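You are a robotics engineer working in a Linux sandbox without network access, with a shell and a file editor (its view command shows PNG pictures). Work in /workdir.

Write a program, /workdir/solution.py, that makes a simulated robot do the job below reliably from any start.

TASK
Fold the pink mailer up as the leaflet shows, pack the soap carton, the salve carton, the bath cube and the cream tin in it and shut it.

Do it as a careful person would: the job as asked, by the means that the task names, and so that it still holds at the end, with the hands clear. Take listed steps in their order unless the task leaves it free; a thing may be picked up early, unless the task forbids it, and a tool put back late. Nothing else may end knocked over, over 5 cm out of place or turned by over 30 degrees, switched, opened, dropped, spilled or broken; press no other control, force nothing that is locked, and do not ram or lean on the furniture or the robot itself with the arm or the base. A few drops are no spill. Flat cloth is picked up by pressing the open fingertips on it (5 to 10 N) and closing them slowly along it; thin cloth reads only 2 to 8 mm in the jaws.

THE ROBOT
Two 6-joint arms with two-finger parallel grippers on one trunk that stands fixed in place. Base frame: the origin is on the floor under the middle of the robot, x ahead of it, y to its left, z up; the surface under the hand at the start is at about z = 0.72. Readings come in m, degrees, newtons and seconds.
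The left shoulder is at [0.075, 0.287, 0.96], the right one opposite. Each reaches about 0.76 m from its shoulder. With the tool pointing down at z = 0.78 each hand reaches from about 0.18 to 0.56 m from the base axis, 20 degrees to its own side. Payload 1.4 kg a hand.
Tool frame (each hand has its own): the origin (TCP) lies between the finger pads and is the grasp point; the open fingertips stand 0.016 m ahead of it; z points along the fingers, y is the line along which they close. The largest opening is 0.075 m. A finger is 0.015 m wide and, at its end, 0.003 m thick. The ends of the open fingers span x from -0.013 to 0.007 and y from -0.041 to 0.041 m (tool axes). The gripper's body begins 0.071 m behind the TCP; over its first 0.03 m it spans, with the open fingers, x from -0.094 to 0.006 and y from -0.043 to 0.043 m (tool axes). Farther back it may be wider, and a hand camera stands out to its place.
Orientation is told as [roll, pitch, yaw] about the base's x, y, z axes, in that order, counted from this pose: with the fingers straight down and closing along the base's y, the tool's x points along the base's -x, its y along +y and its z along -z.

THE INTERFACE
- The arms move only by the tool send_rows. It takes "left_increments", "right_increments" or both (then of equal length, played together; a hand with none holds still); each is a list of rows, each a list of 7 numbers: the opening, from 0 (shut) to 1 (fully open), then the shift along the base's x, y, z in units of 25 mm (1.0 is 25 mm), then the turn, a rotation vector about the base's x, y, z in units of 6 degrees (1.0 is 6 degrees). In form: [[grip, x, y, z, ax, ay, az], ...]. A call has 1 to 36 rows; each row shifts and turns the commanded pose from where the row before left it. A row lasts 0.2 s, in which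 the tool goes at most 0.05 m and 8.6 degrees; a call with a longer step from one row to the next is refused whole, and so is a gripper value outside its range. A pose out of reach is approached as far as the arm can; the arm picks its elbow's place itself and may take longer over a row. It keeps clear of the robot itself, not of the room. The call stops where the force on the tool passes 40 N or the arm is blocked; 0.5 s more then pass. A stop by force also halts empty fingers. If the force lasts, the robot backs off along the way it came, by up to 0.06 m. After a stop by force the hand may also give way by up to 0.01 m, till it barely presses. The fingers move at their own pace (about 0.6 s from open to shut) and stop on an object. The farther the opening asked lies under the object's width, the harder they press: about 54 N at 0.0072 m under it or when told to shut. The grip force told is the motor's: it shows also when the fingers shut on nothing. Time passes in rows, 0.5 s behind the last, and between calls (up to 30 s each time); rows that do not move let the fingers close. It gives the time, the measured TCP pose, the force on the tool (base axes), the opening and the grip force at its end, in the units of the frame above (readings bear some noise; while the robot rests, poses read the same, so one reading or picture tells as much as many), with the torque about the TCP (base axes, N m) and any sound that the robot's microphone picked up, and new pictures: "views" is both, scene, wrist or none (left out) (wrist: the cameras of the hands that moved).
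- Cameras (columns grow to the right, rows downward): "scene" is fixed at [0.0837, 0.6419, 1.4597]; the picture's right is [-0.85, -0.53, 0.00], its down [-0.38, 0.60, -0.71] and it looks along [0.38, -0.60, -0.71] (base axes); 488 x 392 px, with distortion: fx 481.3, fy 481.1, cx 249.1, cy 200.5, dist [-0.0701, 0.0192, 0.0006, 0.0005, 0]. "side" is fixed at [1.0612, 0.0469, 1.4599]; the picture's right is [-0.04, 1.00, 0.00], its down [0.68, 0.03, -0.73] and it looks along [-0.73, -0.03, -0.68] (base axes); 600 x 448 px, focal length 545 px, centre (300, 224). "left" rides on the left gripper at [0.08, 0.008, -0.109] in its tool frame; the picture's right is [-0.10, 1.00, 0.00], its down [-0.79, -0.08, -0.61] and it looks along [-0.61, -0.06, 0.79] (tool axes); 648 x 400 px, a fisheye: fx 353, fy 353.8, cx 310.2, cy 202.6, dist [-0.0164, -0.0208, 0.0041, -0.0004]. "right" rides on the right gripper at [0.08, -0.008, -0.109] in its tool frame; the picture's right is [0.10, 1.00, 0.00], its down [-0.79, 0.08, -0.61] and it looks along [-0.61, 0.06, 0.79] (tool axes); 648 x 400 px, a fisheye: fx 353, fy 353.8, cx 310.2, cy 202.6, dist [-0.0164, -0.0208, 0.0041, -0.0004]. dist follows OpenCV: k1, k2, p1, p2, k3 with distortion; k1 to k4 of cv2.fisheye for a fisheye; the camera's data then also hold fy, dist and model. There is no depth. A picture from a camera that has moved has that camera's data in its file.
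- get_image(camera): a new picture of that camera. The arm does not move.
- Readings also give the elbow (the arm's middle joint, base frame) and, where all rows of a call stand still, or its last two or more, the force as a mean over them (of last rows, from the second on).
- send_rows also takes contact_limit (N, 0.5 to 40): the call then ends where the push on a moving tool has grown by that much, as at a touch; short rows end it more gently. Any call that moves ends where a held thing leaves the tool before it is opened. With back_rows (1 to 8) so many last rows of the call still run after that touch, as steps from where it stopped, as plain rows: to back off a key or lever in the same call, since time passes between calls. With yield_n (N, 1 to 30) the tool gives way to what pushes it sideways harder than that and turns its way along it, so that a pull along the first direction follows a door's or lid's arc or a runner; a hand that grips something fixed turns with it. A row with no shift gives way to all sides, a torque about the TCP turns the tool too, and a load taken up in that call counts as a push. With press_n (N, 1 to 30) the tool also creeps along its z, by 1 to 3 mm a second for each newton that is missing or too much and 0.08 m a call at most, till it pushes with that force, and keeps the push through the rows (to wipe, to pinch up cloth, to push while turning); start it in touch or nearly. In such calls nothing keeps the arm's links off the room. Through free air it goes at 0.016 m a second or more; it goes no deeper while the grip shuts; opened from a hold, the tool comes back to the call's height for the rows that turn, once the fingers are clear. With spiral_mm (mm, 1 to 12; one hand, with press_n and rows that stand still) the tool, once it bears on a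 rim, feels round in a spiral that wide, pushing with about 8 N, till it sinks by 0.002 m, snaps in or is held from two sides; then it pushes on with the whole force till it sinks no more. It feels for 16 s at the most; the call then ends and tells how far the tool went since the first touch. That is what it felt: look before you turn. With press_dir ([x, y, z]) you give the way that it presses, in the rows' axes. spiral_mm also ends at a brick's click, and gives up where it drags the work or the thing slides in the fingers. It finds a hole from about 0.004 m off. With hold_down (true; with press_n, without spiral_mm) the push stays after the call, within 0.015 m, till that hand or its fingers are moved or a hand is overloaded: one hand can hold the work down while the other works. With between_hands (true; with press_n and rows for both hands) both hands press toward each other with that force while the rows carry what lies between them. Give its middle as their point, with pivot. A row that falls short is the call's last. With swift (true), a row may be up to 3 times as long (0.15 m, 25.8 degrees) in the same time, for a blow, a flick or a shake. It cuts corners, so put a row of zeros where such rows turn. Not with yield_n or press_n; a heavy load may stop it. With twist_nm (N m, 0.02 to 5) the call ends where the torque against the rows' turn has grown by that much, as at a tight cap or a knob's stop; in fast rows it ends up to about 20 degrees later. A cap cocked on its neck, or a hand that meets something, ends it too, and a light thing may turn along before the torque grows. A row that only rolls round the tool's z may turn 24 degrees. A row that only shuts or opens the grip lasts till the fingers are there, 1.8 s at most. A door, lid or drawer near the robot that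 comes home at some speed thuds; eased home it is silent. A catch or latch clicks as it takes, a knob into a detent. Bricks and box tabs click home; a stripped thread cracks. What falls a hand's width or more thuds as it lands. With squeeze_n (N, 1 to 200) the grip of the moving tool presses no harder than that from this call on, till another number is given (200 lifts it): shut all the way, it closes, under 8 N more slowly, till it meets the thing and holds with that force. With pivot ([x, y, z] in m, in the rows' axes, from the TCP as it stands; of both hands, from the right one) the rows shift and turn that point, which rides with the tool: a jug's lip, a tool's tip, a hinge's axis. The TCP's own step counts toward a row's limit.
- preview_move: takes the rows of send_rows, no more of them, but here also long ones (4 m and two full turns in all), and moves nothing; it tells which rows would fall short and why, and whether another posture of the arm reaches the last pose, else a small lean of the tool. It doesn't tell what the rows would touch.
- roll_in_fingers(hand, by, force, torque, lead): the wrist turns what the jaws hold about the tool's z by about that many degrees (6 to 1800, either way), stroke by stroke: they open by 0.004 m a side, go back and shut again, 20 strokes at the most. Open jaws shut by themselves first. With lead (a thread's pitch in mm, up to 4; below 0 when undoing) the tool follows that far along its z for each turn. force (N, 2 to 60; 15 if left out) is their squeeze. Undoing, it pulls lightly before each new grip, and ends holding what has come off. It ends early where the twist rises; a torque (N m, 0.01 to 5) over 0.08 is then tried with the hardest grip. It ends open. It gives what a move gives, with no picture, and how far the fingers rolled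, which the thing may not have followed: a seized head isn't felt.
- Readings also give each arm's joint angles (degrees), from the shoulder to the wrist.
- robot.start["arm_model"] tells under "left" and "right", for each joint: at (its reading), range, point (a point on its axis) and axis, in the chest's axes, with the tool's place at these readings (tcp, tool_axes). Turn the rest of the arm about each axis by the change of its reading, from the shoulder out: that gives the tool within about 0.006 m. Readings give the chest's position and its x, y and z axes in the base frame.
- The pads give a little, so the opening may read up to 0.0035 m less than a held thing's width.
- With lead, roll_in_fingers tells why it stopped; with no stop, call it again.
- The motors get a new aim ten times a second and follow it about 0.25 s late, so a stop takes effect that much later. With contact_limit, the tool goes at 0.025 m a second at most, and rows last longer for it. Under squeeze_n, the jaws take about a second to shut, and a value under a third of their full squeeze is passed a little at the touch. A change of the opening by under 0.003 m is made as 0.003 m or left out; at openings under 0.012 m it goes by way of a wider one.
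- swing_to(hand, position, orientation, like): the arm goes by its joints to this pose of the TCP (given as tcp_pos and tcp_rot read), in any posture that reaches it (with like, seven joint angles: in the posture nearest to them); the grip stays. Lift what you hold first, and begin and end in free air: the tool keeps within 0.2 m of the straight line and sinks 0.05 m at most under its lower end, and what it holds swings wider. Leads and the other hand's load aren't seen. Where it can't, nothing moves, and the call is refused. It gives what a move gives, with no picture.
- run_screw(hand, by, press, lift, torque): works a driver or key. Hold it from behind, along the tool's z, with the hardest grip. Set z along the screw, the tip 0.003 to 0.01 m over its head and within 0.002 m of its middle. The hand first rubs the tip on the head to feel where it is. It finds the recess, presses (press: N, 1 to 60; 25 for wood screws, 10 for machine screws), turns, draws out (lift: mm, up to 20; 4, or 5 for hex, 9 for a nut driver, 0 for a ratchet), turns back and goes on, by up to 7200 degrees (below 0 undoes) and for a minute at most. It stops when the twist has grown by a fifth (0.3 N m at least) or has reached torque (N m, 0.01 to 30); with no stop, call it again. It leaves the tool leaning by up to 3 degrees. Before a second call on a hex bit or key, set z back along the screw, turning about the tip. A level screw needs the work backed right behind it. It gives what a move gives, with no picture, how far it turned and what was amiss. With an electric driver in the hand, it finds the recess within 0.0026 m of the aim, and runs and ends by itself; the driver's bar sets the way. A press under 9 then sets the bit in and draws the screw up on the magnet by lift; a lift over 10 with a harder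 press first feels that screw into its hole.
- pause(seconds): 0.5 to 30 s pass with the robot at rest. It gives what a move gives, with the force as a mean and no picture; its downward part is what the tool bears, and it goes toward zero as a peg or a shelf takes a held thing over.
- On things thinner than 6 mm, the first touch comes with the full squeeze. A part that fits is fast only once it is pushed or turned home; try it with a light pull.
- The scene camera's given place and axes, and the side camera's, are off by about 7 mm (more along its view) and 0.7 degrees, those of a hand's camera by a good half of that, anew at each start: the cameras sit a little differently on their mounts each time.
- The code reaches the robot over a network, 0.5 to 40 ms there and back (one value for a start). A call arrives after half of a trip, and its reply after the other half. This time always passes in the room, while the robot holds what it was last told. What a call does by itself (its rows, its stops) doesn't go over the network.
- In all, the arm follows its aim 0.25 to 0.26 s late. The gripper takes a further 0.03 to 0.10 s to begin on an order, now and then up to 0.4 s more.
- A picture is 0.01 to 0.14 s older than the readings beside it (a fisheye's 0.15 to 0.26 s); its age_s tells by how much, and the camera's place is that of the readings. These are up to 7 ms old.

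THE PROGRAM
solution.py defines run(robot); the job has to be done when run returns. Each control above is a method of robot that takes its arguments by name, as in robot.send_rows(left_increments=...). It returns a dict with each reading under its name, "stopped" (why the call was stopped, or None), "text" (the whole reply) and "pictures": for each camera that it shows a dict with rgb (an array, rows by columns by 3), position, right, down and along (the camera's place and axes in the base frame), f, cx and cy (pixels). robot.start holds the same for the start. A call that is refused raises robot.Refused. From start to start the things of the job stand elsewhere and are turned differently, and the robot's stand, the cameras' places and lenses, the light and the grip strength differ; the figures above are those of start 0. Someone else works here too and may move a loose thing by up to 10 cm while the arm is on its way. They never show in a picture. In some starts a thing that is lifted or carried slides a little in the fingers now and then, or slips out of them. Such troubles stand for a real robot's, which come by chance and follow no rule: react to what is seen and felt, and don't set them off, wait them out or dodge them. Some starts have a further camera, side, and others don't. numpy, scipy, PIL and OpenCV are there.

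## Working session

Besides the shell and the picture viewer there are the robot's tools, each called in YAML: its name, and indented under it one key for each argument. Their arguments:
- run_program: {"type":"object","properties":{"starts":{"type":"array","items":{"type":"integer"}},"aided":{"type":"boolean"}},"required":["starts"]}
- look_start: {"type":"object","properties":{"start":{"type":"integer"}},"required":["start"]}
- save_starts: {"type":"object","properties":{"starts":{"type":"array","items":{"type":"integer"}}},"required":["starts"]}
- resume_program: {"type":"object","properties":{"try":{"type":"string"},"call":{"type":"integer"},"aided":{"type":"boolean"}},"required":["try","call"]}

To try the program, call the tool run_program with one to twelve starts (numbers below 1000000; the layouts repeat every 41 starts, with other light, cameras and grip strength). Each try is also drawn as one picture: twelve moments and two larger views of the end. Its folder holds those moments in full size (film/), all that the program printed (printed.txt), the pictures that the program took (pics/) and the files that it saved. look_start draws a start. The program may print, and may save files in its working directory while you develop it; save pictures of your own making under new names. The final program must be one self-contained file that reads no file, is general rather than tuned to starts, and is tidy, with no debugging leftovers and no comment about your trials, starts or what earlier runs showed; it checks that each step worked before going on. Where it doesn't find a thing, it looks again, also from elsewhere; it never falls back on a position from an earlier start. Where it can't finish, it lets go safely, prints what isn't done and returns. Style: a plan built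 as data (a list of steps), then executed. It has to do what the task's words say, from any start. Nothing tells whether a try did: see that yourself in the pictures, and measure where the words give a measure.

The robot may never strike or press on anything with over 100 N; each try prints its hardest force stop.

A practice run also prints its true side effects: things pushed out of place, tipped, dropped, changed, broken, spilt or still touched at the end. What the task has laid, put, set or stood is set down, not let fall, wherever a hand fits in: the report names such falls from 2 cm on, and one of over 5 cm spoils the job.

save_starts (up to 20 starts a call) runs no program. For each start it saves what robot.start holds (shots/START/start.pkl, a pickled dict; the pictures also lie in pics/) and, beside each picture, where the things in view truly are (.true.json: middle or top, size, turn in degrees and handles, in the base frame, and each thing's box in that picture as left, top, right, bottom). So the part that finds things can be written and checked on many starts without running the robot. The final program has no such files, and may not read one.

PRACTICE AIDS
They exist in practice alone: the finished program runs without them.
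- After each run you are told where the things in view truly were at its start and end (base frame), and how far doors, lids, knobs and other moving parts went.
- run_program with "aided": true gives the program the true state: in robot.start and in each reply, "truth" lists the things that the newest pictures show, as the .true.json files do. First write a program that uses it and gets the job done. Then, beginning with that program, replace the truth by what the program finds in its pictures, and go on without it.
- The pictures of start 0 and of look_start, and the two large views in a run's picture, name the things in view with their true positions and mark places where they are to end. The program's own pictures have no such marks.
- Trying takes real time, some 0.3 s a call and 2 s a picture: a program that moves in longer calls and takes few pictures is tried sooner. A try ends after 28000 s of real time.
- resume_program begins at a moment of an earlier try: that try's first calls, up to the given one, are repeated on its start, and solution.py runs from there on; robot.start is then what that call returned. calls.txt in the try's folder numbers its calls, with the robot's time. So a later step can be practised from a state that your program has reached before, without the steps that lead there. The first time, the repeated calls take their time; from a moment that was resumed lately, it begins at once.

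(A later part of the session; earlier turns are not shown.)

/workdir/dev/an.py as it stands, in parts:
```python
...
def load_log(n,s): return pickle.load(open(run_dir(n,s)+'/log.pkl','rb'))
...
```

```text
truly, parts that move: pink mailer right inner wall turns from 90 (shut) to 0 (open) degrees: 0 at the start, 0 to 117.6 on the way, 86.7 at the end; pink mailer right wall top turns from 90 (shut) to 0 (open) degrees: 0 at the start, -0.5 to 105.1 on the way, 92.6 at the end; pink mailer right front ear turns from 90 (shut) to 0 (open) degrees: -0 at the start, -1.2 to 161.4 on the way, 89.5 at the end; pink mailer right outer wall turns from 90 (shut) to 0 (open) degrees: -0 at the start, -0 to 90.4 on the way, 89.5 at the end; pink mailer right back ear turns from 90 (shut) to 0 (open) degrees: 0 at the start, -29 to 155.7 on the way, 89.5 at the end; pink mailer front wall turns from 90 (shut) to 0 (open) degrees: 0 at the start, 0 to 139 on the way, 89.1 at the end; pink mailer right lid wing turns from 90 (shut) to 0 (open) degrees: 0 at the start, -2.9 to 172 on the way, 103.3 at the end; pink mailer back wall turns from 90 (shut) to 0 (open) degrees: -0 at the start, -0 to 137.6 on the way, 91.3 at the end
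fold the right side wall: a move was stopped: stopped in row 4 (right hand): the force on the tool passed its limit at 40 N (the readings are from after the stop); the commanded pose is now the measured one
end [13] call 698 t 1376 real 2755 cpu 109 pics 255

start 20: the program ran to its end; ended at 1297 s after 740 calls; force stops 0; side effects: none; picture: runs/123_start20/film.png
truly, at the start (base frame, m): pink mailer middle [0.375, 0.002, 0.721], turned -124.0 degrees; soap carton middle [0.381, 0.292, 0.73], turned -94.0 degrees; pink mailer inside top [0.378, 0.0, 0.723], turned -124.0 degrees; salve carton middle [0.369, -0.259, 0.73], turned -100.0 degrees; bath cube middle [0.443, 0.348, 0.731], turned -85.0 degrees; cream tin middle [0.485, -0.312, 0.729], turned -59.0 degrees; pink mailer left front ear middle [0.373, 0.146, 0.721], turned to -0.0 degrees (shut 90.0, open 0.0); pink mailer front wall middle [0.306, 0.048, 0.721], turned to 0.0 degrees (shut 90.0, open 0.0); pink mailer left outer wall middle [0.446, 0.108, 0.721], turned to -0.0 degrees (shut 90.0, open 0.0); pink mailer left wall top middle [0.463, 0.135, 0.721], turned to 0.0 degrees (shut 90.0, open 0.0); pink mailer right outer wall middle [0.305, -0.104, 0.721], turned to -0.0 degrees (shut 90.0, open 0.0); pink mailer right wall top middle [0.287, -0.131, 0.721], turned to 0.0 degrees (shut 90.0, open 0.0); pink mailer right inner wall middle [0.269, -0.158, 0.721], turned to 0.0 degrees (shut 90.0, open 0.0); pink mailer right back ear middle [0.377, -0.142, 0.721], turned to 0.0 degrees (shut 90.0, open 0.0); pink mailer left inner wall middle [0.481, 0.162, 0.721], turned to 0.0 degrees (shut 90.0, open 0.0); pink mailer right front ear middle [0.241, -0.052,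 0.721], turned to -0.0 degrees (shut 90.0, open 0.0)
truly, at the end (base frame, m): pink mailer right wall top middle [0.42, -0.088, 0.78], turned to 81.0 degrees (shut 90.0, open 0.0); pink mailer left wall top middle [0.402, 0.101, 0.779], turned to 94.3 degrees (shut 90.0, open 0.0); pink mailer right outer wall middle [0.421, -0.092, 0.751], turned to 89.6 degrees (shut 90.0, open 0.0); pink mailer left outer wall middle [0.402, 0.104, 0.751], turned to 89.6 degrees (shut 90.0, open 0.0); pink mailer right inner wall middle [0.42, -0.085, 0.752], turned to 99.0 degrees (shut 90.0, open 0.0); pink mailer left inner wall middle [0.403, 0.098, 0.751], turned to 85.6 degrees (shut 90.0, open 0.0); pink mailer left lid wing middle [0.404, 0.088, 0.757], turned to 103.3 degrees (shut 90.0, open 0.0); pink mailer lid middle [0.412, 0.006, 0.777], turned to 91.2 degrees (shut 90.0, open 0.0); pink mailer back wall middle [0.464, 0.011, 0.751], turned to 91.3 degrees (shut 90.0, open 0.0); pink mailer front wall middle [0.357, 0.001, 0.75], turned to 89.1 degrees (shut 90.0, open 0.0); mailer leaflet middle [0.82, 0.02, 0.853], turned -90.0 degrees
truly, parts that move: pink mailer left front ear turns from 90 (shut) to 0 (open) degrees: -0 at the start, -35.7 to 160.7 on the way, 89.5 at the end; pink mailer front wall turns from 90 (shut) to 0 (open) degrees: 0 at the start, 0 to 139 on the way, 89.1 at the end; pink mailer left outer wall turns from 90 (shut) to 0 (open) degrees: -0 at the start, -0.1 to 90.4 on the way, 89.6 at the end; pink mailer left wall top turns from 90 (shut) to 0 (open) degrees: 0 at the start, -0.5 to 108.9 on the way, 94.3 at the end; pink mailer right outer wall turns from 90 (shut) to 0 (open) degrees: -0 at the start, -0.1 to 90.4 on the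 way, 89.6 at the end; pink mailer right wall top turns from 90 (shut) to 0 (open) degrees: 0 at the start, -0.4 to 81.3 on the way, 81 at the end; pink mailer right inner wall turns from 90 (shut) to 0 (open) degrees: 0 at the start, 0 to 115.8 on the way, 99 at the end; pink mailer right back ear turns from 90 (shut) to 0 (open) degrees: 0 at the start, -29.2 to 158.1 on the way, 89.5 at the end
fold the right side wall: the tabs do not click
end [13] call 740 t 1297 real 2708 cpu 114 pics 315

start 22: the program ran to its end; ended at 1163 s after 657 calls; force stops 0; side effects: none; picture: runs/123_start22/film.png
truly, at the start (base frame, m): pink mailer middle [0.421, 0.138, 0.721], turned -89.0 degrees; soap carton middle [0.361, 0.393, 0.73], turned -98.0 degrees; pink mailer inside top [0.425, 0.138, 0.723], turned -89.0 degrees; salve carton middle [0.348, -0.261, 0.73], turned -68.0 degrees; bath cube middle [0.47, 0.399, 0.731], turned -90.0 degrees; cream tin middle [0.478, -0.216, 0.729], turned -108.0 degrees; pink mailer right front ear middle [0.342, 0.018, 0.721], turned to -0.0 degrees (shut 90.0, open 0.0); pink mailer right inner wall middle [0.425, -0.054, 0.721], turned to 0.0 degrees (shut 90.0, open 0.0); pink mailer right wall top middle [0.424, -0.022, 0.721], turned to 0.0 degrees (shut 90.0, open 0.0); pink mailer right outer wall middle [0.424, 0.011, 0.721], turned to -0.0 degrees (shut 90.0, open 0.0); pink mailer right back ear middle [0.505, 0.021, 0.721], turned to 0.0 degrees (shut 90.0, open 0.0); pink mailer front wall middle [0.339, 0.137, 0.721], turned to 0.0 degrees (shut 90.0, open 0.0); pink mailer back wall middle [0.504, 0.14, 0.721], turned to -0.0 degrees (shut 90.0, open 0.0); pink mailer right lid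 wing middle [0.588, 0.033, 0.721], turned to 0.0 degrees (shut 90.0, open 0.0); pink mailer left inner wall middle [0.418, 0.33, 0.721], turned to 0.0 degrees (shut 90.0, open 0.0); pink mailer left front ear middle [0.338, 0.255, 0.721], turned to -0.0 degrees (shut 90.0, open 0.0)
truly, at the end (base frame, m): pink mailer left wall top middle [0.41, 0.065, 0.779], turned to 93.8 degrees (shut 90.0, open 0.0); pink mailer right wall top middle [0.403, -0.126, 0.779], turned to 92.6 degrees (shut 90.0, open 0.0); pink mailer left outer wall middle [0.41, 0.068, 0.751], turned to 89.5 degrees (shut 90.0, open 0.0); pink mailer right outer wall middle [0.403, -0.129, 0.751], turned to 89.5 degrees (shut 90.0, open 0.0); pink mailer left inner wall middle [0.409, 0.061, 0.751], turned to 85.5 degrees (shut 90.0, open 0.0); pink mailer left lid wing middle [0.41, 0.052, 0.757], turned to 103.2 degrees (shut 90.0, open 0.0); pink mailer right inner wall middle [0.403, -0.122, 0.751], turned to 86.7 degrees (shut 90.0, open 0.0); pink mailer right lid wing middle [0.404, -0.113, 0.757], turned to 103.2 degrees (shut 90.0, open 0.0); pink mailer lid middle [0.407, -0.03, 0.777], turned to 91.5 degrees (shut 90.0, open 0.0); pink mailer front wall middle [0.352, -0.028, 0.75], turned to 89.3 degrees (shut 90.0, open 0.0); pink mailer back wall middle [0.46, -0.032, 0.751], turned to 91.0 degrees (shut 90.0, open 0.0); mailer leaflet middle [0.82, 0.07, 0.853], turned -90.0 degrees
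truly, parts that move: pink mailer right front ear turns from 90 (shut) to 0 (open) degrees: -0 at the start, -1.2 to 161.5 on the way, 89.5 at the end; pink mailer right inner wall turns from 90 (shut) to 0 (open) degrees: 0 at the start, 0 to 110.2 on the way, 86.7 at the end; pink mailer right wall top turns from 90 (shut) to 0 (open) degrees: 0 at the start, -0.5 to 99.2 on the way, 92.6 at the end; pink mailer right outer wall turns from 90 (shut) to 0 (open) degrees: -0 at the start, -0 to 90.4 on the way, 89.5 at the end; pink mailer right back ear turns from 90 (shut) to 0 (open) degrees: 0 at the start, -1.2 to 155.4 on the way, 89.5 at the end; pink mailer front wall turns from 90 (shut) to 0 (open) degrees: 0 at the start, 0 to 139.8 on the way, 89.3 at the end; pink mailer back wall turns from 90 (shut) to 0 (open) degrees: -0 at the start, -0 to 137.7 on the way, 91 at the end; pink mailer right lid wing turns from 90 (shut) to 0 (open) degrees: 0 at the start, 0 to 172 on the way, 103.2 at the end
shut the lid: the lid is at 81 degrees
end [13] call 657 t 1163 real 2516 cpu 101 pics 286

start 23: the program ran to its end; ended at 1124 s after 561 calls; force stops 0; side effects: none; picture: runs/123_start23/film.png
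truly, at the start (base frame, m): pink mailer middle [0.418, 0.115, 0.721], turned -122.0 degrees; soap carton middle [0.331, 0.34, 0.73], turned -93.0 degrees; pink mailer inside top [0.421, 0.113, 0.723], turned -122.0 degrees; salve carton middle [0.361, -0.27, 0.73], turned -89.0 degrees; bath cube middle [0.458, 0.389, 0.731], turned -91.0 degrees; cream tin middle [0.474, -0.254, 0.729], turned -115.0 degrees; pink mailer front wall middle [0.348, 0.159, 0.721], turned to 0.0 degrees (shut 90.0, open 0.0); pink mailer left front ear middle [0.412, 0.259, 0.721], turned to -0.0 degrees (shut 90.0, open 0.0); pink mailer right inner wall middle [0.316, -0.047, 0.721], turned to 0.0 degrees (shut 90.0, open 0.0); pink mailer right wall top middle [0.333, -0.02, 0.721], turned to 0.0 degrees (shut 90.0, open 0.0); pink mailer left outer wall middle [0.486, 0.223, 0.721], turned to -0.0 degrees (shut 90.0, open 0.0); pink mailer right outer wall middle [0.35, 0.007, 0.721], turned to -0.0 degrees (shut 90.0, open 0.0); pink mailer right front ear middle [0.285, 0.058, 0.721], turned to -0.0 degrees (shut 90.0, open 0.0); pink mailer left wall top middle [0.503, 0.25, 0.721], turned to 0.0 degrees (shut 90.0, open 0.0); pink mailer right back ear middle [0.424, -0.029, 0.721], turned to 0.0 degrees (shut 90.0, open 0.0); pink mailer left inner wall middle [0.52, 0.277, 0.721], turned to 0.0 degrees (shut 90.0, open 0.0)
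truly, at the end (base frame, m): pink mailer left wall top middle [0.397, 0.088, 0.779], turned to 93.7 degrees (shut 90.0, open 0.0); pink mailer right wall top middle [0.403, -0.102, 0.779], turned to 92.7 degrees (shut 90.0, open 0.0); pink mailer left outer wall middle [0.397, 0.092, 0.751], turned to 89.5 degrees (shut 90.0, open 0.0); pink mailer left inner wall middle [0.397, 0.084, 0.751], turned to 85.6 degrees (shut 90.0, open 0.0); pink mailer right outer wall middle [0.403, -0.105, 0.751], turned to 89.5 degrees (shut 90.0, open 0.0); pink mailer left lid wing middle [0.398, 0.075, 0.757], turned to 103.2 degrees (shut 90.0, open 0.0); pink mailer right inner wall middle [0.402, -0.098, 0.751], turned to 86.6 degrees (shut 90.0, open 0.0); pink mailer right lid wing middle [0.403, -0.089, 0.756], turned to 103.2 degrees (shut 90.0, open 0.0); pink mailer lid middle [0.4, -0.007, 0.777], turned to 91.2 degrees (shut 90.0, open 0.0); pink mailer front wall middle [0.346, -0.008, 0.75], turned to 89.1 degrees (shut 90.0, open 0.0); pink mailer back wall middle [0.453, -0.005, 0.751], turned to 91.3 degrees (shut 90.0, open 0.0); mailer leaflet middle [0.82, 0.07, 0.853], turned -90.0 degrees
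truly, parts that move: pink mailer front wall turns from 90 (shut) to 0 (open) degrees: 0 at the start, -0.1 to 139.2 on the way, 89.1 at the end; pink mailer left front ear turns from 90 (shut) to 0 (open) degrees: -0 at the start, -35.1 to 159.8 on the way, 89.5 at the end; pink mailer right inner wall turns from 90 (shut) to 0 (open) degrees: 0 at the start, 0 to 112.2 on the way, 86.6 at the end; pink mailer right wall top turns from 90 (shut) to 0 (open) degrees: 0 at the start, -0.8 to 94.3 on the way, 92.7 at the end; pink mailer left outer wall turns from 90 (shut) to 0 (open) degrees: -0 at the start, -0.1 to 90.4 on the way, 89.5 at the end; pink mailer right outer wall turns from 90 (shut) to 0 (open) degrees: -0 at the start, -0.3 to 90.4 on the way, 89.5 at the end; pink mailer right front ear turns from 90 (shut) to 0 (open) degrees: -0 at the start, -1.2 to 161.9 on the way, 89.5 at the end; pink mailer left wall top turns from 90 (shut) to 0 (open) degrees: 0 at the start, -0.4 to 99.3 on the way, 93.7 at the end
end [13] call 561 t 1124 real 2270 cpu 95 pics 211

start 25: the program ran to its end; ended at 1192 s after 601 calls; force stops 0; side effects: none; picture: runs/123_start25/film.png
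truly, at the start (base frame, m): pink mailer middle [0.392, -0.062, 0.721], turned -83.0 degrees; soap carton middle [0.328, 0.246, 0.73], turned -96.0 degrees; pink mailer inside top [0.396, -0.061, 0.723], turned -83.0 degrees; salve carton middle [0.304, -0.304, 0.73], turned -108.0 degrees; bath cube middle [0.405, 0.307, 0.731], turned -88.0 degrees; cream tin middle [0.391, -0.337, 0.729], turned -113.0 degrees; pink mailer right front ear middle [0.326, -0.19, 0.721], turned to -0.0 degrees (shut 90.0, open 0.0); pink mailer right outer wall middle [0.408, -0.188, 0.721], turned to -0.0 degrees (shut 90.0, open 0.0); pink mailer right wall top middle [0.412, -0.22, 0.721], turned to 0.0 degrees (shut 90.0, open 0.0); pink mailer right inner wall middle [0.416, -0.252, 0.721], turned to 0.0 degrees (shut 90.0, open 0.0); pink mailer front wall middle [0.31, -0.072, 0.721], turned to 0.0 degrees (shut 90.0, open 0.0); pink mailer right back ear middle [0.488, -0.169, 0.721], turned to 0.0 degrees (shut 90.0, open 0.0); pink mailer left front ear middle [0.296, 0.046, 0.721], turned to -0.0 degrees (shut 90.0, open 0.0); pink mailer back wall middle [0.474, -0.051, 0.721], turned to -0.0 degrees (shut 90.0, open 0.0); pink mailer left outer wall middle [0.376, 0.065, 0.721], turned to -0.0 degrees (shut 90.0, open 0.0); pink mailer left wall top middle [0.372, 0.097, 0.721], turned to 0.0 degrees (shut 90.0, open 0.0)
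truly, at the end (base frame, m): pink mailer right wall top middle [0.405, -0.122, 0.779], turned to 92.3 degrees (shut 90.0, open 0.0); pink mailer left wall top middle [0.413, 0.068, 0.779], turned to 93.1 degrees (shut 90.0, open 0.0); pink mailer right outer wall middle [0.405, -0.126, 0.751], turned to 89.5 degrees (shut 90.0, open 0.0); pink mailer left outer wall middle [0.413, 0.071, 0.751], turned to 89.5 degrees (shut 90.0, open 0.0); pink mailer right inner wall middle [0.406, -0.119, 0.751], turned to 87.0 degrees (shut 90.0, open 0.0); pink mailer left inner wall middle [0.413, 0.064, 0.751], turned to 86.2 degrees (shut 90.0, open 0.0); pink mailer right lid wing middle [0.407, -0.109, 0.757], turned to 103.2 degrees (shut 90.0, open 0.0); pink mailer left lid wing middle [0.413, 0.055, 0.757], turned to 103.3 degrees (shut 90.0, open 0.0); pink mailer lid middle [0.41, -0.027, 0.777], turned to 91.5 degrees (shut 90.0, open 0.0); pink mailer back wall middle [0.463, -0.03, 0.751], turned to 91.0 degrees (shut 90.0, open 0.0); pink mailer front wall middle [0.355, -0.025, 0.75], turned to 89.4 degrees (shut 90.0, open 0.0); mailer leaflet middle [0.77, -0.03, 0.853], turned -90.0 degrees
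truly, parts that move: pink mailer right front ear turns from 90 (shut) to 0 (open) degrees: -0 at the start, -35.5 to 162.9 on the way, 89.5 at the end; pink mailer right outer wall turns from 90 (shut) to 0 (open) degrees: -0 at the start, -0.1 to 90.4 on the way, 89.5 at the end; pink mailer right wall top turns from 90 (shut) to 0 (open) degrees: 0 at the start, -0.6 to 94.7 on the way, 92.3 at the end; pink mailer right inner wall turns from 90 (shut) to 0 (open) degrees: 0 at the start, 0 to 111.3 on the way, 87 at the end; pink mailer front wall turns from 90 (shut) to 0 (open) degrees: 0 at the start, 0 to 139.3 on the way, 89.4 at the end; pink mailer right back ear turns from 90 (shut) to 0 (open) degrees: 0 at the start, -1.2 to 155.3 on the way, 89.5 at the end; pink mailer left front ear turns from 90 (shut) to 0 (open) degrees: -0 at the start, -1.2 to 157.4 on the way, 89.5 at the end; pink mailer back wall turns from 90 (shut) to 0 (open) degrees: -0 at the start, -0 to 137.5 on the way, 91 at the end
shut the lid: the lid is at 86 degrees
shut the lid: the lid is at 86 degrees
end [13] call 601 t 1192 real 2469 cpu 96 pics 228

start 26: the program ran to its end; ended at 164 s after 98 calls; force stops 0; side effects: none; picture: runs/123_start26/film.png
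truly, at the start (base frame, m): pink mailer middle [0.345, 0.096, 0.721], turned -128.0 degrees; soap carton middle [0.313, 0.362, 0.73], turned -81.0 degrees; pink mailer inside top [0.348, 0.093, 0.723], turned -128.0 degrees; salve carton middle [0.298, -0.21, 0.73], turned -104.0 degrees; bath cube middle [0.396, 0.396, 0.731], turned -83.0 degrees; cream tin middle [0.401, -0.256, 0.729], turned -91.0 degrees; pink mailer left front ear middle [0.355, 0.24, 0.721], turned to -0.0 degrees (shut 90.0, open 0.0); pink mailer front wall middle [0.28, 0.147, 0.721], turned to 0.0 degrees (shut 90.0, open 0.0); pink mailer right inner wall middle [0.227, -0.054, 0.721], turned to 0.0 degrees (shut 90.0, open 0.0); pink mailer right wall top middle [0.246, -0.03, 0.721], turned to 0.0 degrees (shut 90.0, open 0.0); pink mailer left outer wall middle [0.424, 0.196, 0.721], turned to -0.0 degrees (shut 90.0, open 0.0); pink mailer right outer wall middle [0.266, -0.004, 0.721], turned to -0.0 degrees (shut 90.0, open 0.0); pink mailer right back ear middle [0.336, -0.048, 0.721], turned to 0.0 degrees (shut 90.0, open 0.0); pink mailer left wall top middle [0.444, 0.221, 0.721], turned to 0.0 degrees (shut 90.0, open 0.0); pink mailer left inner wall middle [0.464, 0.246, 0.721], turned to 0.0 degrees (shut 90.0, open 0.0); pink mailer right front ear middle [0.208, 0.053, 0.721], turned to -0.0 degrees (shut 90.0, open 0.0)
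truly, at the end (base frame, m): pink mailer middle [0.345, 0.096, 0.721], turned -128.0 degrees; soap carton middle [0.313, 0.362, 0.73], turned -81.0 degrees; pink mailer inside top [0.348, 0.093, 0.723], turned -128.0 degrees; salve carton middle [0.298, -0.21, 0.73], turned -104.0 degrees; bath cube middle [0.396, 0.396, 0.731], turned -83.0 degrees; cream tin middle [0.401, -0.256, 0.729], turned -91.0 degrees; pink mailer right inner wall middle [0.227, -0.054, 0.721], turned to 0.0 degrees (shut 90.0, open 0.0); pink mailer right wall top middle [0.246, -0.03, 0.721], turned to 0.0 degrees (shut 90.0, open 0.0); pink mailer right back ear middle [0.336, -0.048, 0.721], turned to 0.0 degrees (shut 90.0, open 0.0); pink mailer right outer wall middle [0.266, -0.004, 0.721], turned to -0.0 degrees (shut 90.0, open 0.0); pink mailer right lid wing middle [0.408, -0.091, 0.721], turned to 0.0 degrees (shut 90.0, open 0.0); pink mailer right front ear middle [0.208, 0.053, 0.721], turned to -0.0 degrees (shut 90.0, open 0.0); pink mailer back wall middle [0.411, 0.044, 0.721], turned to -0.0 degrees (shut 90.0, open 0.0); pink mailer lid middle [0.474, -0.006, 0.721], turned to -0.0 degrees (shut 90.0, open 0.0); pink mailer front wall middle [0.28, 0.147, 0.721], turned to 0.0 degrees (shut 90.0, open 0.0); pink mailer tuck flap middle [0.535, -0.054, 0.721], turned to -0.0 degrees (shut 90.0, open 0.0)
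truly, parts that move: pink mailer left front ear turns from 90 (shut) to 0 (open) degrees: -0 at the start, -0 to -0 on the way, -0 at the end; pink mailer front wall turns from 90 (shut) to 0 (open) degrees: 0 at the start, 0 to 0 on the way, 0 at the end; pink mailer right inner wall turns from 90 (shut) to 0 (open) degrees: 0 at the start, 0 to 0 on the way, 0 at the end; pink mailer right wall top turns from 90 (shut) to 0 (open) degrees: 0 at the start, 0 to 0 on the way, 0 at the end; pink mailer left outer wall turns from 90 (shut) to 0 (open) degrees: -0 at the start, -0 to -0 on the way, -0 at the end; pink mailer right outer wall turns from 90 (shut) to 0 (open) degrees: -0 at the start, -0 to -0 on the way, -0 at the end; pink mailer right back ear turns from 90 (shut) to 0 (open) degrees: 0 at the start, 0 to 0 on the way, 0 at the end; pink mailer left wall top turns from 90 (shut) to 0 (open) degrees: 0 at the start, 0 to 0 on the way, 0 at the end
look round: a move was stopped: out of reach
look round: a move was stopped: out of reach
look round: a move was stopped: out of reach
STOPPED could not find the mailer and the goods
end [0] call 98 t 164 real 239 cpu 13 pics 45

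start 27: the program ran to its end; ended at 1128 s after 634 calls; force stops 0; side effects: none; picture: runs/123_start27/film.png
truly, at the start (base frame, m): pink mailer middle [0.446, 0.093, 0.721], turned -76.0 degrees; soap carton middle [0.382, 0.442, 0.73], turned -120.0 degrees; pink mailer inside top [0.45, 0.094, 0.723], turned -76.0 degrees; salve carton middle [0.431, -0.223, 0.73], turned -66.0 degrees; bath cube middle [0.5, 0.445, 0.731], turned -119.0 degrees; cream tin middle [0.508, -0.192, 0.729], turned -120.0 degrees; pink mailer left inner wall middle [0.4, 0.279, 0.721], turned to 0.0 degrees (shut 90.0, open 0.0); pink mailer left wall top middle [0.408, 0.248, 0.721], turned to 0.0 degrees (shut 90.0, open 0.0); pink mailer left front ear middle [0.338, 0.189, 0.721], turned to -0.0 degrees (shut 90.0, open 0.0); pink mailer left outer wall middle [0.416, 0.217, 0.721], turned to -0.0 degrees (shut 90.0, open 0.0); pink mailer right front ear middle [0.396, -0.042, 0.721], turned to -0.0 degrees (shut 90.0, open 0.0); pink mailer front wall middle [0.366, 0.073, 0.721], turned to 0.0 degrees (shut 90.0, open 0.0); pink mailer left back ear middle [0.497, 0.228, 0.721], turned to 0.0 degrees (shut 90.0, open 0.0); pink mailer right outer wall middle [0.477, -0.03, 0.721], turned to -0.0 degrees (shut 90.0, open 0.0); pink mailer right wall top middle [0.485, -0.062, 0.721], turned to 0.0 degrees (shut 90.0, open 0.0); pink mailer right inner wall middle [0.493, -0.093, 0.721], turned to 0.0 degrees (shut 90.0, open 0.0)
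truly, at the end (base frame, m): pink mailer middle [0.407, -0.033, 0.721], turned -93.0 degrees; pink mailer left wall top middle [0.413, 0.062, 0.779], turned to 93.6 degrees (shut 90.0, open 0.0); pink mailer right wall top middle [0.402, -0.128, 0.779], turned to 93.6 degrees (shut 90.0, open 0.0); pink mailer left outer wall middle [0.413, 0.065, 0.751], turned to 89.5 degrees (shut 90.0, open 0.0); pink mailer right outer wall middle [0.402, -0.131, 0.751], turned to 89.5 degrees (shut 90.0, open 0.0); pink mailer left inner wall middle [0.413, 0.058, 0.751], turned to 85.7 degrees (shut 90.0, open 0.0); pink mailer left lid wing middle [0.413, 0.049, 0.757], turned to 103.2 degrees (shut 90.0, open 0.0); pink mailer right inner wall middle [0.402, -0.124, 0.751], turned to 85.7 degrees (shut 90.0, open 0.0); pink mailer right lid wing middle [0.403, -0.115, 0.756], turned to 103.2 degrees (shut 90.0, open 0.0); pink mailer lid middle [0.408, -0.033, 0.777], turned to 91.3 degrees (shut 90.0, open 0.0); pink mailer back wall middle [0.461, -0.036, 0.751], turned to 91.2 degrees (shut 90.0, open 0.0); pink mailer front wall middle [0.353, -0.03, 0.75], turned to 89.2 degrees (shut 90.0, open 0.0)
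truly, parts that move: pink mailer left inner wall turns from 90 (shut) to 0 (open) degrees: 0 at the start, 0 to 110.8 on the way, 85.7 at the end; pink mailer left wall top turns from 90 (shut) to 0 (open) degrees: 0 at the start, -0.5 to 99.1 on the way, 93.6 at the end; pink mailer left front ear turns from 90 (shut) to 0 (open) degrees: -0 at the start, -35.4 to 159.6 on the way, 89.5 at the end; pink mailer left outer wall turns from 90 (shut) to 0 (open) degrees: -0 at the start, -0.1 to 90.4 on the way, 89.5 at the end; pink mailer right front ear turns from 90 (shut) to 0 (open) degrees: -0 at the start, -1.2 to 161.8 on the way, 89.5 at the end; pink mailer front wall turns from 90 (shut) to 0 (open) degrees: 0 at the start, -0.1 to 139.6 on the way, 89.2 at the end; pink mailer left back ear turns from 90 (shut) to 0 (open) degrees: 0 at the start, -29 to 153.8 on the way, 89.5 at the end; pink mailer right outer wall turns from 90 (shut) to 0 (open) degrees: -0 at the start, -0.1 to 90.4 on the way, 89.5 at the end
lift the end of the right side: the right inner is at 5 degrees
end [13] call 634 t 1128 real 2373 cpu 100 pics 278

start 28: the program ran to its end; ended at 197 s after 107 calls; force stops 0; side effects: none; picture: runs/123_start28/film.png
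truly, at the start (base frame, m): pink mailer middle [0.348, 0.004, 0.721], turned -143.0 degrees; soap carton middle [0.289, 0.207, 0.73], turned -85.0 degrees; pink mailer inside top [0.35, 0.001, 0.723], turned -143.0 degrees; salve carton middle [0.317, -0.398, 0.73], turned -68.0 degrees; bath cube middle [0.414, 0.246, 0.731], turned -87.0 degrees; cream tin middle [0.401, -0.398, 0.729], turned -94.0 degrees; pink mailer front wall middle [0.298, 0.07, 0.721], turned to 0.0 degrees (shut 90.0, open 0.0); pink mailer right front ear middle [0.204, -0.002, 0.721], turned to -0.0 degrees (shut 90.0, open 0.0); pink mailer right outer wall middle [0.246, -0.073, 0.721], turned to -0.0 degrees (shut 90.0, open 0.0); pink mailer right back ear middle [0.303, -0.132, 0.721], turned to 0.0 degrees (shut 90.0, open 0.0); pink mailer left front ear middle [0.393, 0.141, 0.721], turned to -0.0 degrees (shut 90.0, open 0.0); pink mailer right wall top middle [0.22, -0.092, 0.721], turned to 0.0 degrees (shut 90.0, open 0.0); pink mailer right lid wing middle [0.361, -0.192, 0.721], turned to 0.0 degrees (shut 90.0, open 0.0); pink mailer right inner wall middle [0.195, -0.111, 0.721], turned to 0.0 degrees (shut 90.0, open 0.0); pink mailer back wall middle [0.398, -0.062, 0.721], turned to -0.0 degrees (shut 90.0, open 0.0); pink mailer left outer wall middle [0.449, 0.082, 0.721], turned to -0.0 degrees (shut 90.0, open 0.0)
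truly, at the end (base frame, m): pink mailer middle [0.348, 0.004, 0.721], turned -143.0 degrees; soap carton middle [0.289, 0.207, 0.73], turned -85.0 degrees; pink mailer inside top [0.35, 0.001, 0.723], turned -143.0 degrees; salve carton middle [0.317, -0.398, 0.73], turned -68.0 degrees; bath cube middle [0.414, 0.246, 0.731], turned -87.0 degrees; cream tin middle [0.401, -0.398, 0.729], turned -94.0 degrees; pink mailer right inner wall middle [0.195, -0.111, 0.721], turned to 0.0 degrees (shut 90.0, open 0.0); pink mailer right wall top middle [0.22, -0.092, 0.721], turned to 0.0 degrees (shut 90.0, open 0.0); pink mailer right back ear middle [0.303, -0.132, 0.721], turned to 0.0 degrees (shut 90.0, open 0.0); pink mailer right outer wall middle [0.246, -0.073, 0.721], turned to -0.0 degrees (shut 90.0, open 0.0); pink mailer right lid wing middle [0.361, -0.192, 0.721], turned to 0.0 degrees (shut 90.0, open 0.0); pink mailer right front ear middle [0.204, -0.002, 0.721], turned to -0.0 degrees (shut 90.0, open 0.0); pink mailer left front ear middle [0.393, 0.141, 0.721], turned to -0.0 degrees (shut 90.0, open 0.0); pink mailer front wall middle [0.298, 0.07, 0.721], turned to 0.0 degrees (shut 90.0, open 0.0); pink mailer back wall middle [0.398, -0.062, 0.721], turned to -0.0 degrees (shut 90.0, open 0.0); pink mailer lid middle [0.447, -0.127, 0.721], turned to -0.0 degrees (shut 90.0, open 0.0)
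truly, parts that move: pink mailer front wall turns from 90 (shut) to 0 (open) degrees: 0 at the start, 0 to 0 on the way, 0 at the end; pink mailer right front ear turns from 90 (shut) to 0 (open) degrees: -0 at the start, -0 to -0 on the way, -0 at the end; pink mailer right outer wall turns from 90 (shut) to 0 (open) degrees: -0 at the start, -0 to -0 on the way, -0 at the end; pink mailer right back ear turns from 90 (shut) to 0 (open) degrees: 0 at the start, 0 to 0 on the way, 0 at the end; pink mailer left front ear turns from 90 (shut) to 0 (open) degrees: -0 at the start, -0 to -0 on the way, -0 at the end; pink mailer right wall top turns from 90 (shut) to 0 (open) degrees: 0 at the start, 0 to 0 on the way, 0 at the end; pink mailer right lid wing turns from 90 (shut) to 0 (open) degrees: 0 at the start, 0 to 0 on the way, 0 at the end; pink mailer right inner wall turns from 90 (shut) to 0 (open) degrees: 0 at the start, 0 to 0 on the way, 0 at the end
raise the back wall: a move was stopped: out of reach
raise the back wall: a move was stopped: out of reach
raise the back wall: a move was stopped: out of reach
STOPPED could not raise the back wall
end [0] call 107 t 197 real 324 cpu 35 pics 36

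start 29: the program ran to its end; ended at 973 s after 553 calls; force stops 0; side effects: none; picture: runs/123_start29/film.png
truly, at the start (base frame, m): pink mailer middle [0.349, -0.056, 0.721], turned -68.0 degrees; soap carton middle [0.29, 0.313, 0.73], turned -77.0 degrees; pink mailer inside top [0.353, -0.054, 0.723], turned -68.0 degrees; salve carton middle [0.293, -0.323, 0.73], turned -99.0 degrees; bath cube middle [0.397, 0.344, 0.731], turned -79.0 degrees; cream tin middle [0.41, -0.317, 0.729], turned -100.0 degrees; pink mailer left wall top middle [0.289, 0.092, 0.721], turned to 0.0 degrees (shut 90.0, open 0.0); pink mailer left inner wall middle [0.277, 0.122, 0.721], turned to 0.0 degrees (shut 90.0, open 0.0); pink mailer left outer wall middle [0.301, 0.062, 0.721], turned to -0.0 degrees (shut 90.0, open 0.0); pink mailer right front ear middle [0.319, -0.196, 0.721], turned to -0.0 degrees (shut 90.0, open 0.0); pink mailer right outer wall middle [0.398, -0.174, 0.721], turned to -0.0 degrees (shut 90.0, open 0.0); pink mailer right wall top middle [0.41, -0.204, 0.721], turned to 0.0 degrees (shut 90.0, open 0.0); pink mailer left back ear middle [0.38, 0.085, 0.721], turned to 0.0 degrees (shut 90.0, open 0.0); pink mailer right inner wall middle [0.422, -0.233, 0.721], turned to 0.0 degrees (shut 90.0, open 0.0); pink mailer left front ear middle [0.229, 0.023, 0.721], turned to -0.0 degrees (shut 90.0, open 0.0); pink mailer front wall middle [0.273, -0.087, 0.721], turned to 0.0 degrees (shut 90.0, open 0.0)
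truly, at the end (base frame, m): pink mailer middle [0.42, -0.029, 0.721], turned -94.0 degrees; soap carton middle [0.295, 0.401, 0.73], turned -47.0 degrees; pink mailer inside top [0.424, -0.03, 0.723], turned -94.0 degrees; salve carton middle [0.293, -0.323, 0.73], turned -99.0 degrees; bath cube middle [0.397, 0.344, 0.731], turned -79.0 degrees; cream tin middle [0.411, -0.403, 0.729], turned -100.0 degrees; pink mailer right lid wing middle [0.488, -0.143, 0.83], turned to 0.3 degrees (shut 90.0, open 0.0); pink mailer left lid wing middle [0.503, 0.073, 0.83], turned to -1.1 degrees (shut 90.0, open 0.0); pink mailer right inner wall middle [0.412, -0.14, 0.787], turned to 71.8 degrees (shut 90.0, open 0.0); pink mailer right wall top middle [0.41, -0.164, 0.77], turned to 28.1 degrees (shut 90.0, open 0.0); pink mailer left inner wall middle [0.433, 0.161, 0.727], turned to 12.1 degrees (shut 90.0, open 0.0); pink mailer left back ear middle [0.463, 0.067, 0.753], turned to 80.6 degrees (shut 90.0, open 0.0); pink mailer right back ear middle [0.449, -0.132, 0.753], turned to 77.8 degrees (shut 90.0, open 0.0); pink mailer left wall top middle [0.43, 0.13, 0.722], turned to -0.8 degrees (shut 90.0, open 0.0); pink mailer right outer wall middle [0.412, -0.146, 0.744], turned to 51.2 degrees (shut 90.0, open 0.0); pink mailer left front ear middle [0.391, 0.071, 0.752], turned to 81.0 degrees (shut 90.0, open 0.0)
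truly, parts that move: pink mailer left wall top turns from 90 (shut) to 0 (open) degrees: 0 at the start, -0.8 to 0.3 on the way, -0.8 at the end; pink mailer left inner wall turns from 90 (shut) to 0 (open) degrees: 0 at the start, 0 to 38.3 on the way, 12.1 at the end; pink mailer left outer wall turns from 90 (shut) to 0 (open) degrees: -0 at the start, -0.1 to 0.9 on the way, 0.2 at the end; pink mailer right front ear turns from 90 (shut) to 0 (open) degrees: -0 at the start, -34.8 to 161.8 on the way, 82.9 at the end; pink mailer right outer wall turns from 90 (shut) to 0 (open) degrees: -0 at the start, -0 to 90.5 on the way, 51.2 at the end; pink mailer right wall top turns from 90 (shut) to 0 (open) degrees: 0 at the start, -0.7 to 102.4 on the way, 28.1 at the end; pink mailer left back ear turns from 90 (shut) to 0 (open) degrees: 0 at the start, -29.3 to 157 on the way, 80.6 at the end; pink mailer right inner wall turns from 90 (shut) to 0 (open) degrees: 0 at the start, 0 to 122.1 on the way, 71.8 at the end
look round: a move was stopped: out of reach
fold the right side wall: the tabs do not click
fold the right side wall: the tabs do not click
fold the right side wall: the tabs do not click
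STOPPED could not fold the right side wall
end [6] call 553 t 973 real 1898 cpu 100 pics 243

start 31: the program ran to its end; ended at 1139 s after 564 calls; force stops 0; side effects: none; picture: runs/123_start31/film.png
truly, at the start (base frame, m): pink mailer middle [0.324, 0.022, 0.721], turned -75.0 degrees; soap carton middle [0.287, 0.31, 0.73], turned -95.0 degrees; pink mailer inside top [0.328, 0.023, 0.723], turned -75.0 degrees; salve carton middle [0.256, -0.383, 0.73], turned -92.0 degrees; bath cube middle [0.35, 0.295, 0.731], turned -97.0 degrees; cream tin middle [0.359, -0.342, 0.729], turned -103.0 degrees; pink mailer right inner wall middle [0.373, -0.163, 0.721], turned to 0.0 degrees (shut 90.0, open 0.0); pink mailer right wall top middle [0.365, -0.133, 0.721], turned to 0.0 degrees (shut 90.0, open 0.0); pink mailer right outer wall middle [0.357, -0.101, 0.721], turned to -0.0 degrees (shut 90.0, open 0.0); pink mailer right front ear middle [0.275, -0.114, 0.721], turned to -0.0 degrees (shut 90.0, open 0.0); pink mailer right back ear middle [0.433, -0.072, 0.721], turned to 0.0 degrees (shut 90.0, open 0.0); pink mailer left outer wall middle [0.291, 0.145, 0.721], turned to -0.0 degrees (shut 90.0, open 0.0); pink mailer left wall top middle [0.283, 0.177, 0.721], turned to 0.0 degrees (shut 90.0, open 0.0); pink mailer left back ear middle [0.373, 0.158, 0.721], turned to 0.0 degrees (shut 90.0, open 0.0); pink mailer left front ear middle [0.215, 0.116, 0.721], turned to -0.0 degrees (shut 90.0, open 0.0); pink mailer left inner wall middle [0.275, 0.207, 0.721], turned to 0.0 degrees (shut 90.0, open 0.0)
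truly, at the end (base frame, m): pink mailer right wall top middle [0.403, -0.101, 0.78], turned to 86.1 degrees (shut 90.0, open 0.0); pink mailer left wall top middle [0.408, 0.089, 0.779], turned to 93.7 degrees (shut 90.0, open 0.0); pink mailer right outer wall middle [0.403, -0.105, 0.751], turned to 89.5 degrees (shut 90.0, open 0.0); pink mailer right inner wall middle [0.403, -0.097, 0.751], turned to 93.2 degrees (shut 90.0, open 0.0); pink mailer left outer wall middle [0.408, 0.092, 0.751], turned to 89.5 degrees (shut 90.0, open 0.0); pink mailer left inner wall middle [0.408, 0.085, 0.751], turned to 85.6 degrees (shut 90.0, open 0.0); pink mailer left lid wing middle [0.408, 0.076, 0.757], turned to 103.2 degrees (shut 90.0, open 0.0); pink mailer lid middle [0.406, -0.006, 0.777], turned to 91.5 degrees (shut 90.0, open 0.0); pink mailer front wall middle [0.351, -0.005, 0.75], turned to 89.4 degrees (shut 90.0, open 0.0); pink mailer back wall middle [0.459, -0.007, 0.751], turned to 91.0 degrees (shut 90.0, open 0.0); mailer leaflet middle [0.718, -0.003, 0.853], turned -90.0 degrees
truly, parts that move: pink mailer right inner wall turns from 90 (shut) to 0 (open) degrees: 0 at the start, 0 to 112.3 on the way, 93.2 at the end; pink mailer right wall top turns from 90 (shut) to 0 (open) degrees: 0 at the start, -0.4 to 94 on the way, 86.1 at the end; pink mailer right outer wall turns from 90 (shut) to 0 (open) degrees: -0 at the start, -0.1 to 90.4 on the way, 89.5 at the end; pink mailer right front ear turns from 90 (shut) to 0 (open) degrees: -0 at the start, -1.2 to 159.8 on the way, 89.5 at the end; pink mailer right back ear turns from 90 (shut) to 0 (open) degrees: 0 at the start, -29.7 to 155.1 on the way, 89.5 at the end; pink mailer left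 outer wall turns from 90 (shut) to 0 (open) degrees: -0 at the start, -0.1 to 90.4 on the way, 89.5 at the end; pink mailer left wall top turns from 90 (shut) to 0 (open) degrees: 0 at the start, -0.6 to 99 on the way, 93.7 at the end; pink mailer left back ear turns from 90 (shut) to 0 (open) degrees: 0 at the start, -1.3 to 154 on the way, 89.5 at the end
shut the lid: the lid is at 86 degrees
end [13] call 564 t 1138 real 2378 cpu 90 pics 216
```

```bash
cd /workdir/runs; for s in 26 28 29 16; do echo == $s; grep -n "!!" 123_start$s/out.txt | cut -c1-260 | head -8; done; cd ../dev; cat > /tmp/t.py <<'E'
from an import *
for s in (26,28,29,16):
    L=load_log(123,s)
    for e in L:
        for k in e:
            if 'out of reach' in k: print(s,e['n'],k,e[k]); 
E
python3 - < /tmp/t.py | cut -c1-420
```

```text
== 26
== 28
== 29
122:   !! 532 fold_side:335/press_tabs:294 stopped: stopped in row 4 (right hand): the held thing left the tool; the commanded pose is now the
== 16
50:   !! 303 fold_side:335/press_tabs:286 heard: click, click
62:   !! 354 fold_side:335/press_tabs:286 heard: click, click
26 31 left hand out of reach, approached as far as the arm can row 9 (row 9: the arm would meet the robot's body; short by 0.003 m and 1.0 degrees)
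26 61 left hand out of reach, approached as far as the arm can row 7 (row 7: the arm would meet the robot's body; short by 0.004 m and 1.0 degrees)
26 93 left hand out of reach, approached as far as the arm can row 13 (row 13: the arm would meet the robot's body; short by 0.005 m and 3.0 degrees)
28 59 right hand out of reach, approached as far as the arm can row 2 (row 2: the arm would meet the robot's body; short by 0.004 m and 4.0 degrees)
28 62 right hand out of reach, approached as far as the arm can row 1 (row 1: the arm would meet the robot's body; short by 0.012 m and 2.0 degrees)
28 63 right hand out of reach, approached as far as the arm can row 1 (row 1: the arm would meet the robot's body; short by 0.014 m and 1.0 degrees)
28 64 right hand out of reach, approached as far as the arm can row 1 (row 1: the arm would meet the robot's body; short by 0.012 m and 1.0 degrees)
28 65 right hand out of reach, approached as far as the arm can row 1 (row 1: the arm would meet the robot's body; short by 0.015 m and 1.0 degrees)
28 70 left hand out of reach, approached as far as the arm can row 18 (row 18: the arm would meet the robot's body; short by 0.007 m and 2.0 degrees)
28 72 right hand out of reach, approached as far as the arm can row 1 (row 1: the arm would meet the robot's body; short by 0.006 m and 6.0 degrees)
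28 75 right hand out of reach, approached as far as the arm can row 1 (row 1: the arm would meet the robot's body; short by 0.013 m and 2.0 degrees)
28 76 right hand out of reach, approached as far as the arm can row 1 (row 1: the arm would meet the robot's body; short by 0.013 m and 1.0 degrees)
28 77 right hand out of reach, approached as far as the arm can row 1 (row 1: the arm would meet the robot's body; short by 0.011 m and 1.0 degrees)
28 78 right hand out of reach, approached as far as the arm can row 1 (row 1: the arm would meet the robot's body; short by 0.016 m and 1.0 degrees)
28 91 right hand out of reach, approached as far as the arm can row 2 (row 2: the arm would meet the robot's body; short by 0.007 m and 6.0 degrees)
28 94 right hand out of reach, approached as far as the arm can row 1 (row 1: the arm would meet the robot's body; short by 0.012 m and 2.0 degrees)
28 95 right hand out of reach, approached as far as the arm can row 1 (row 1: the arm would meet the robot's body; short by 0.013 m and 1.0 degrees)
28 96 right hand out of reach, approached as far as the arm can row 1 (row 1: the arm would meet the robot's body; short by 0.011 m and 1.0 degrees)
28 97 right hand out of reach, approached as far as the arm can row 1 (row 1: the arm would meet the robot's body; short by 0.016 m and 1.0 degrees)
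29 28 left hand out of reach, approached as far as the arm can row 10 (row 10: the arm would meet the robot's body; short by 0.006 m and 1.0 degrees)
29 31 left hand out of reach, approached as far as the arm can row 1 (row 1: the arm would meet the robot's body; short by 0.011 m and 1.0 degrees)
16 83 left hand out of reach, approached as far as the arm can row 11 (row 11: the arm would meet the robot's body; short by 0.01 m and 7.0 degrees)
```

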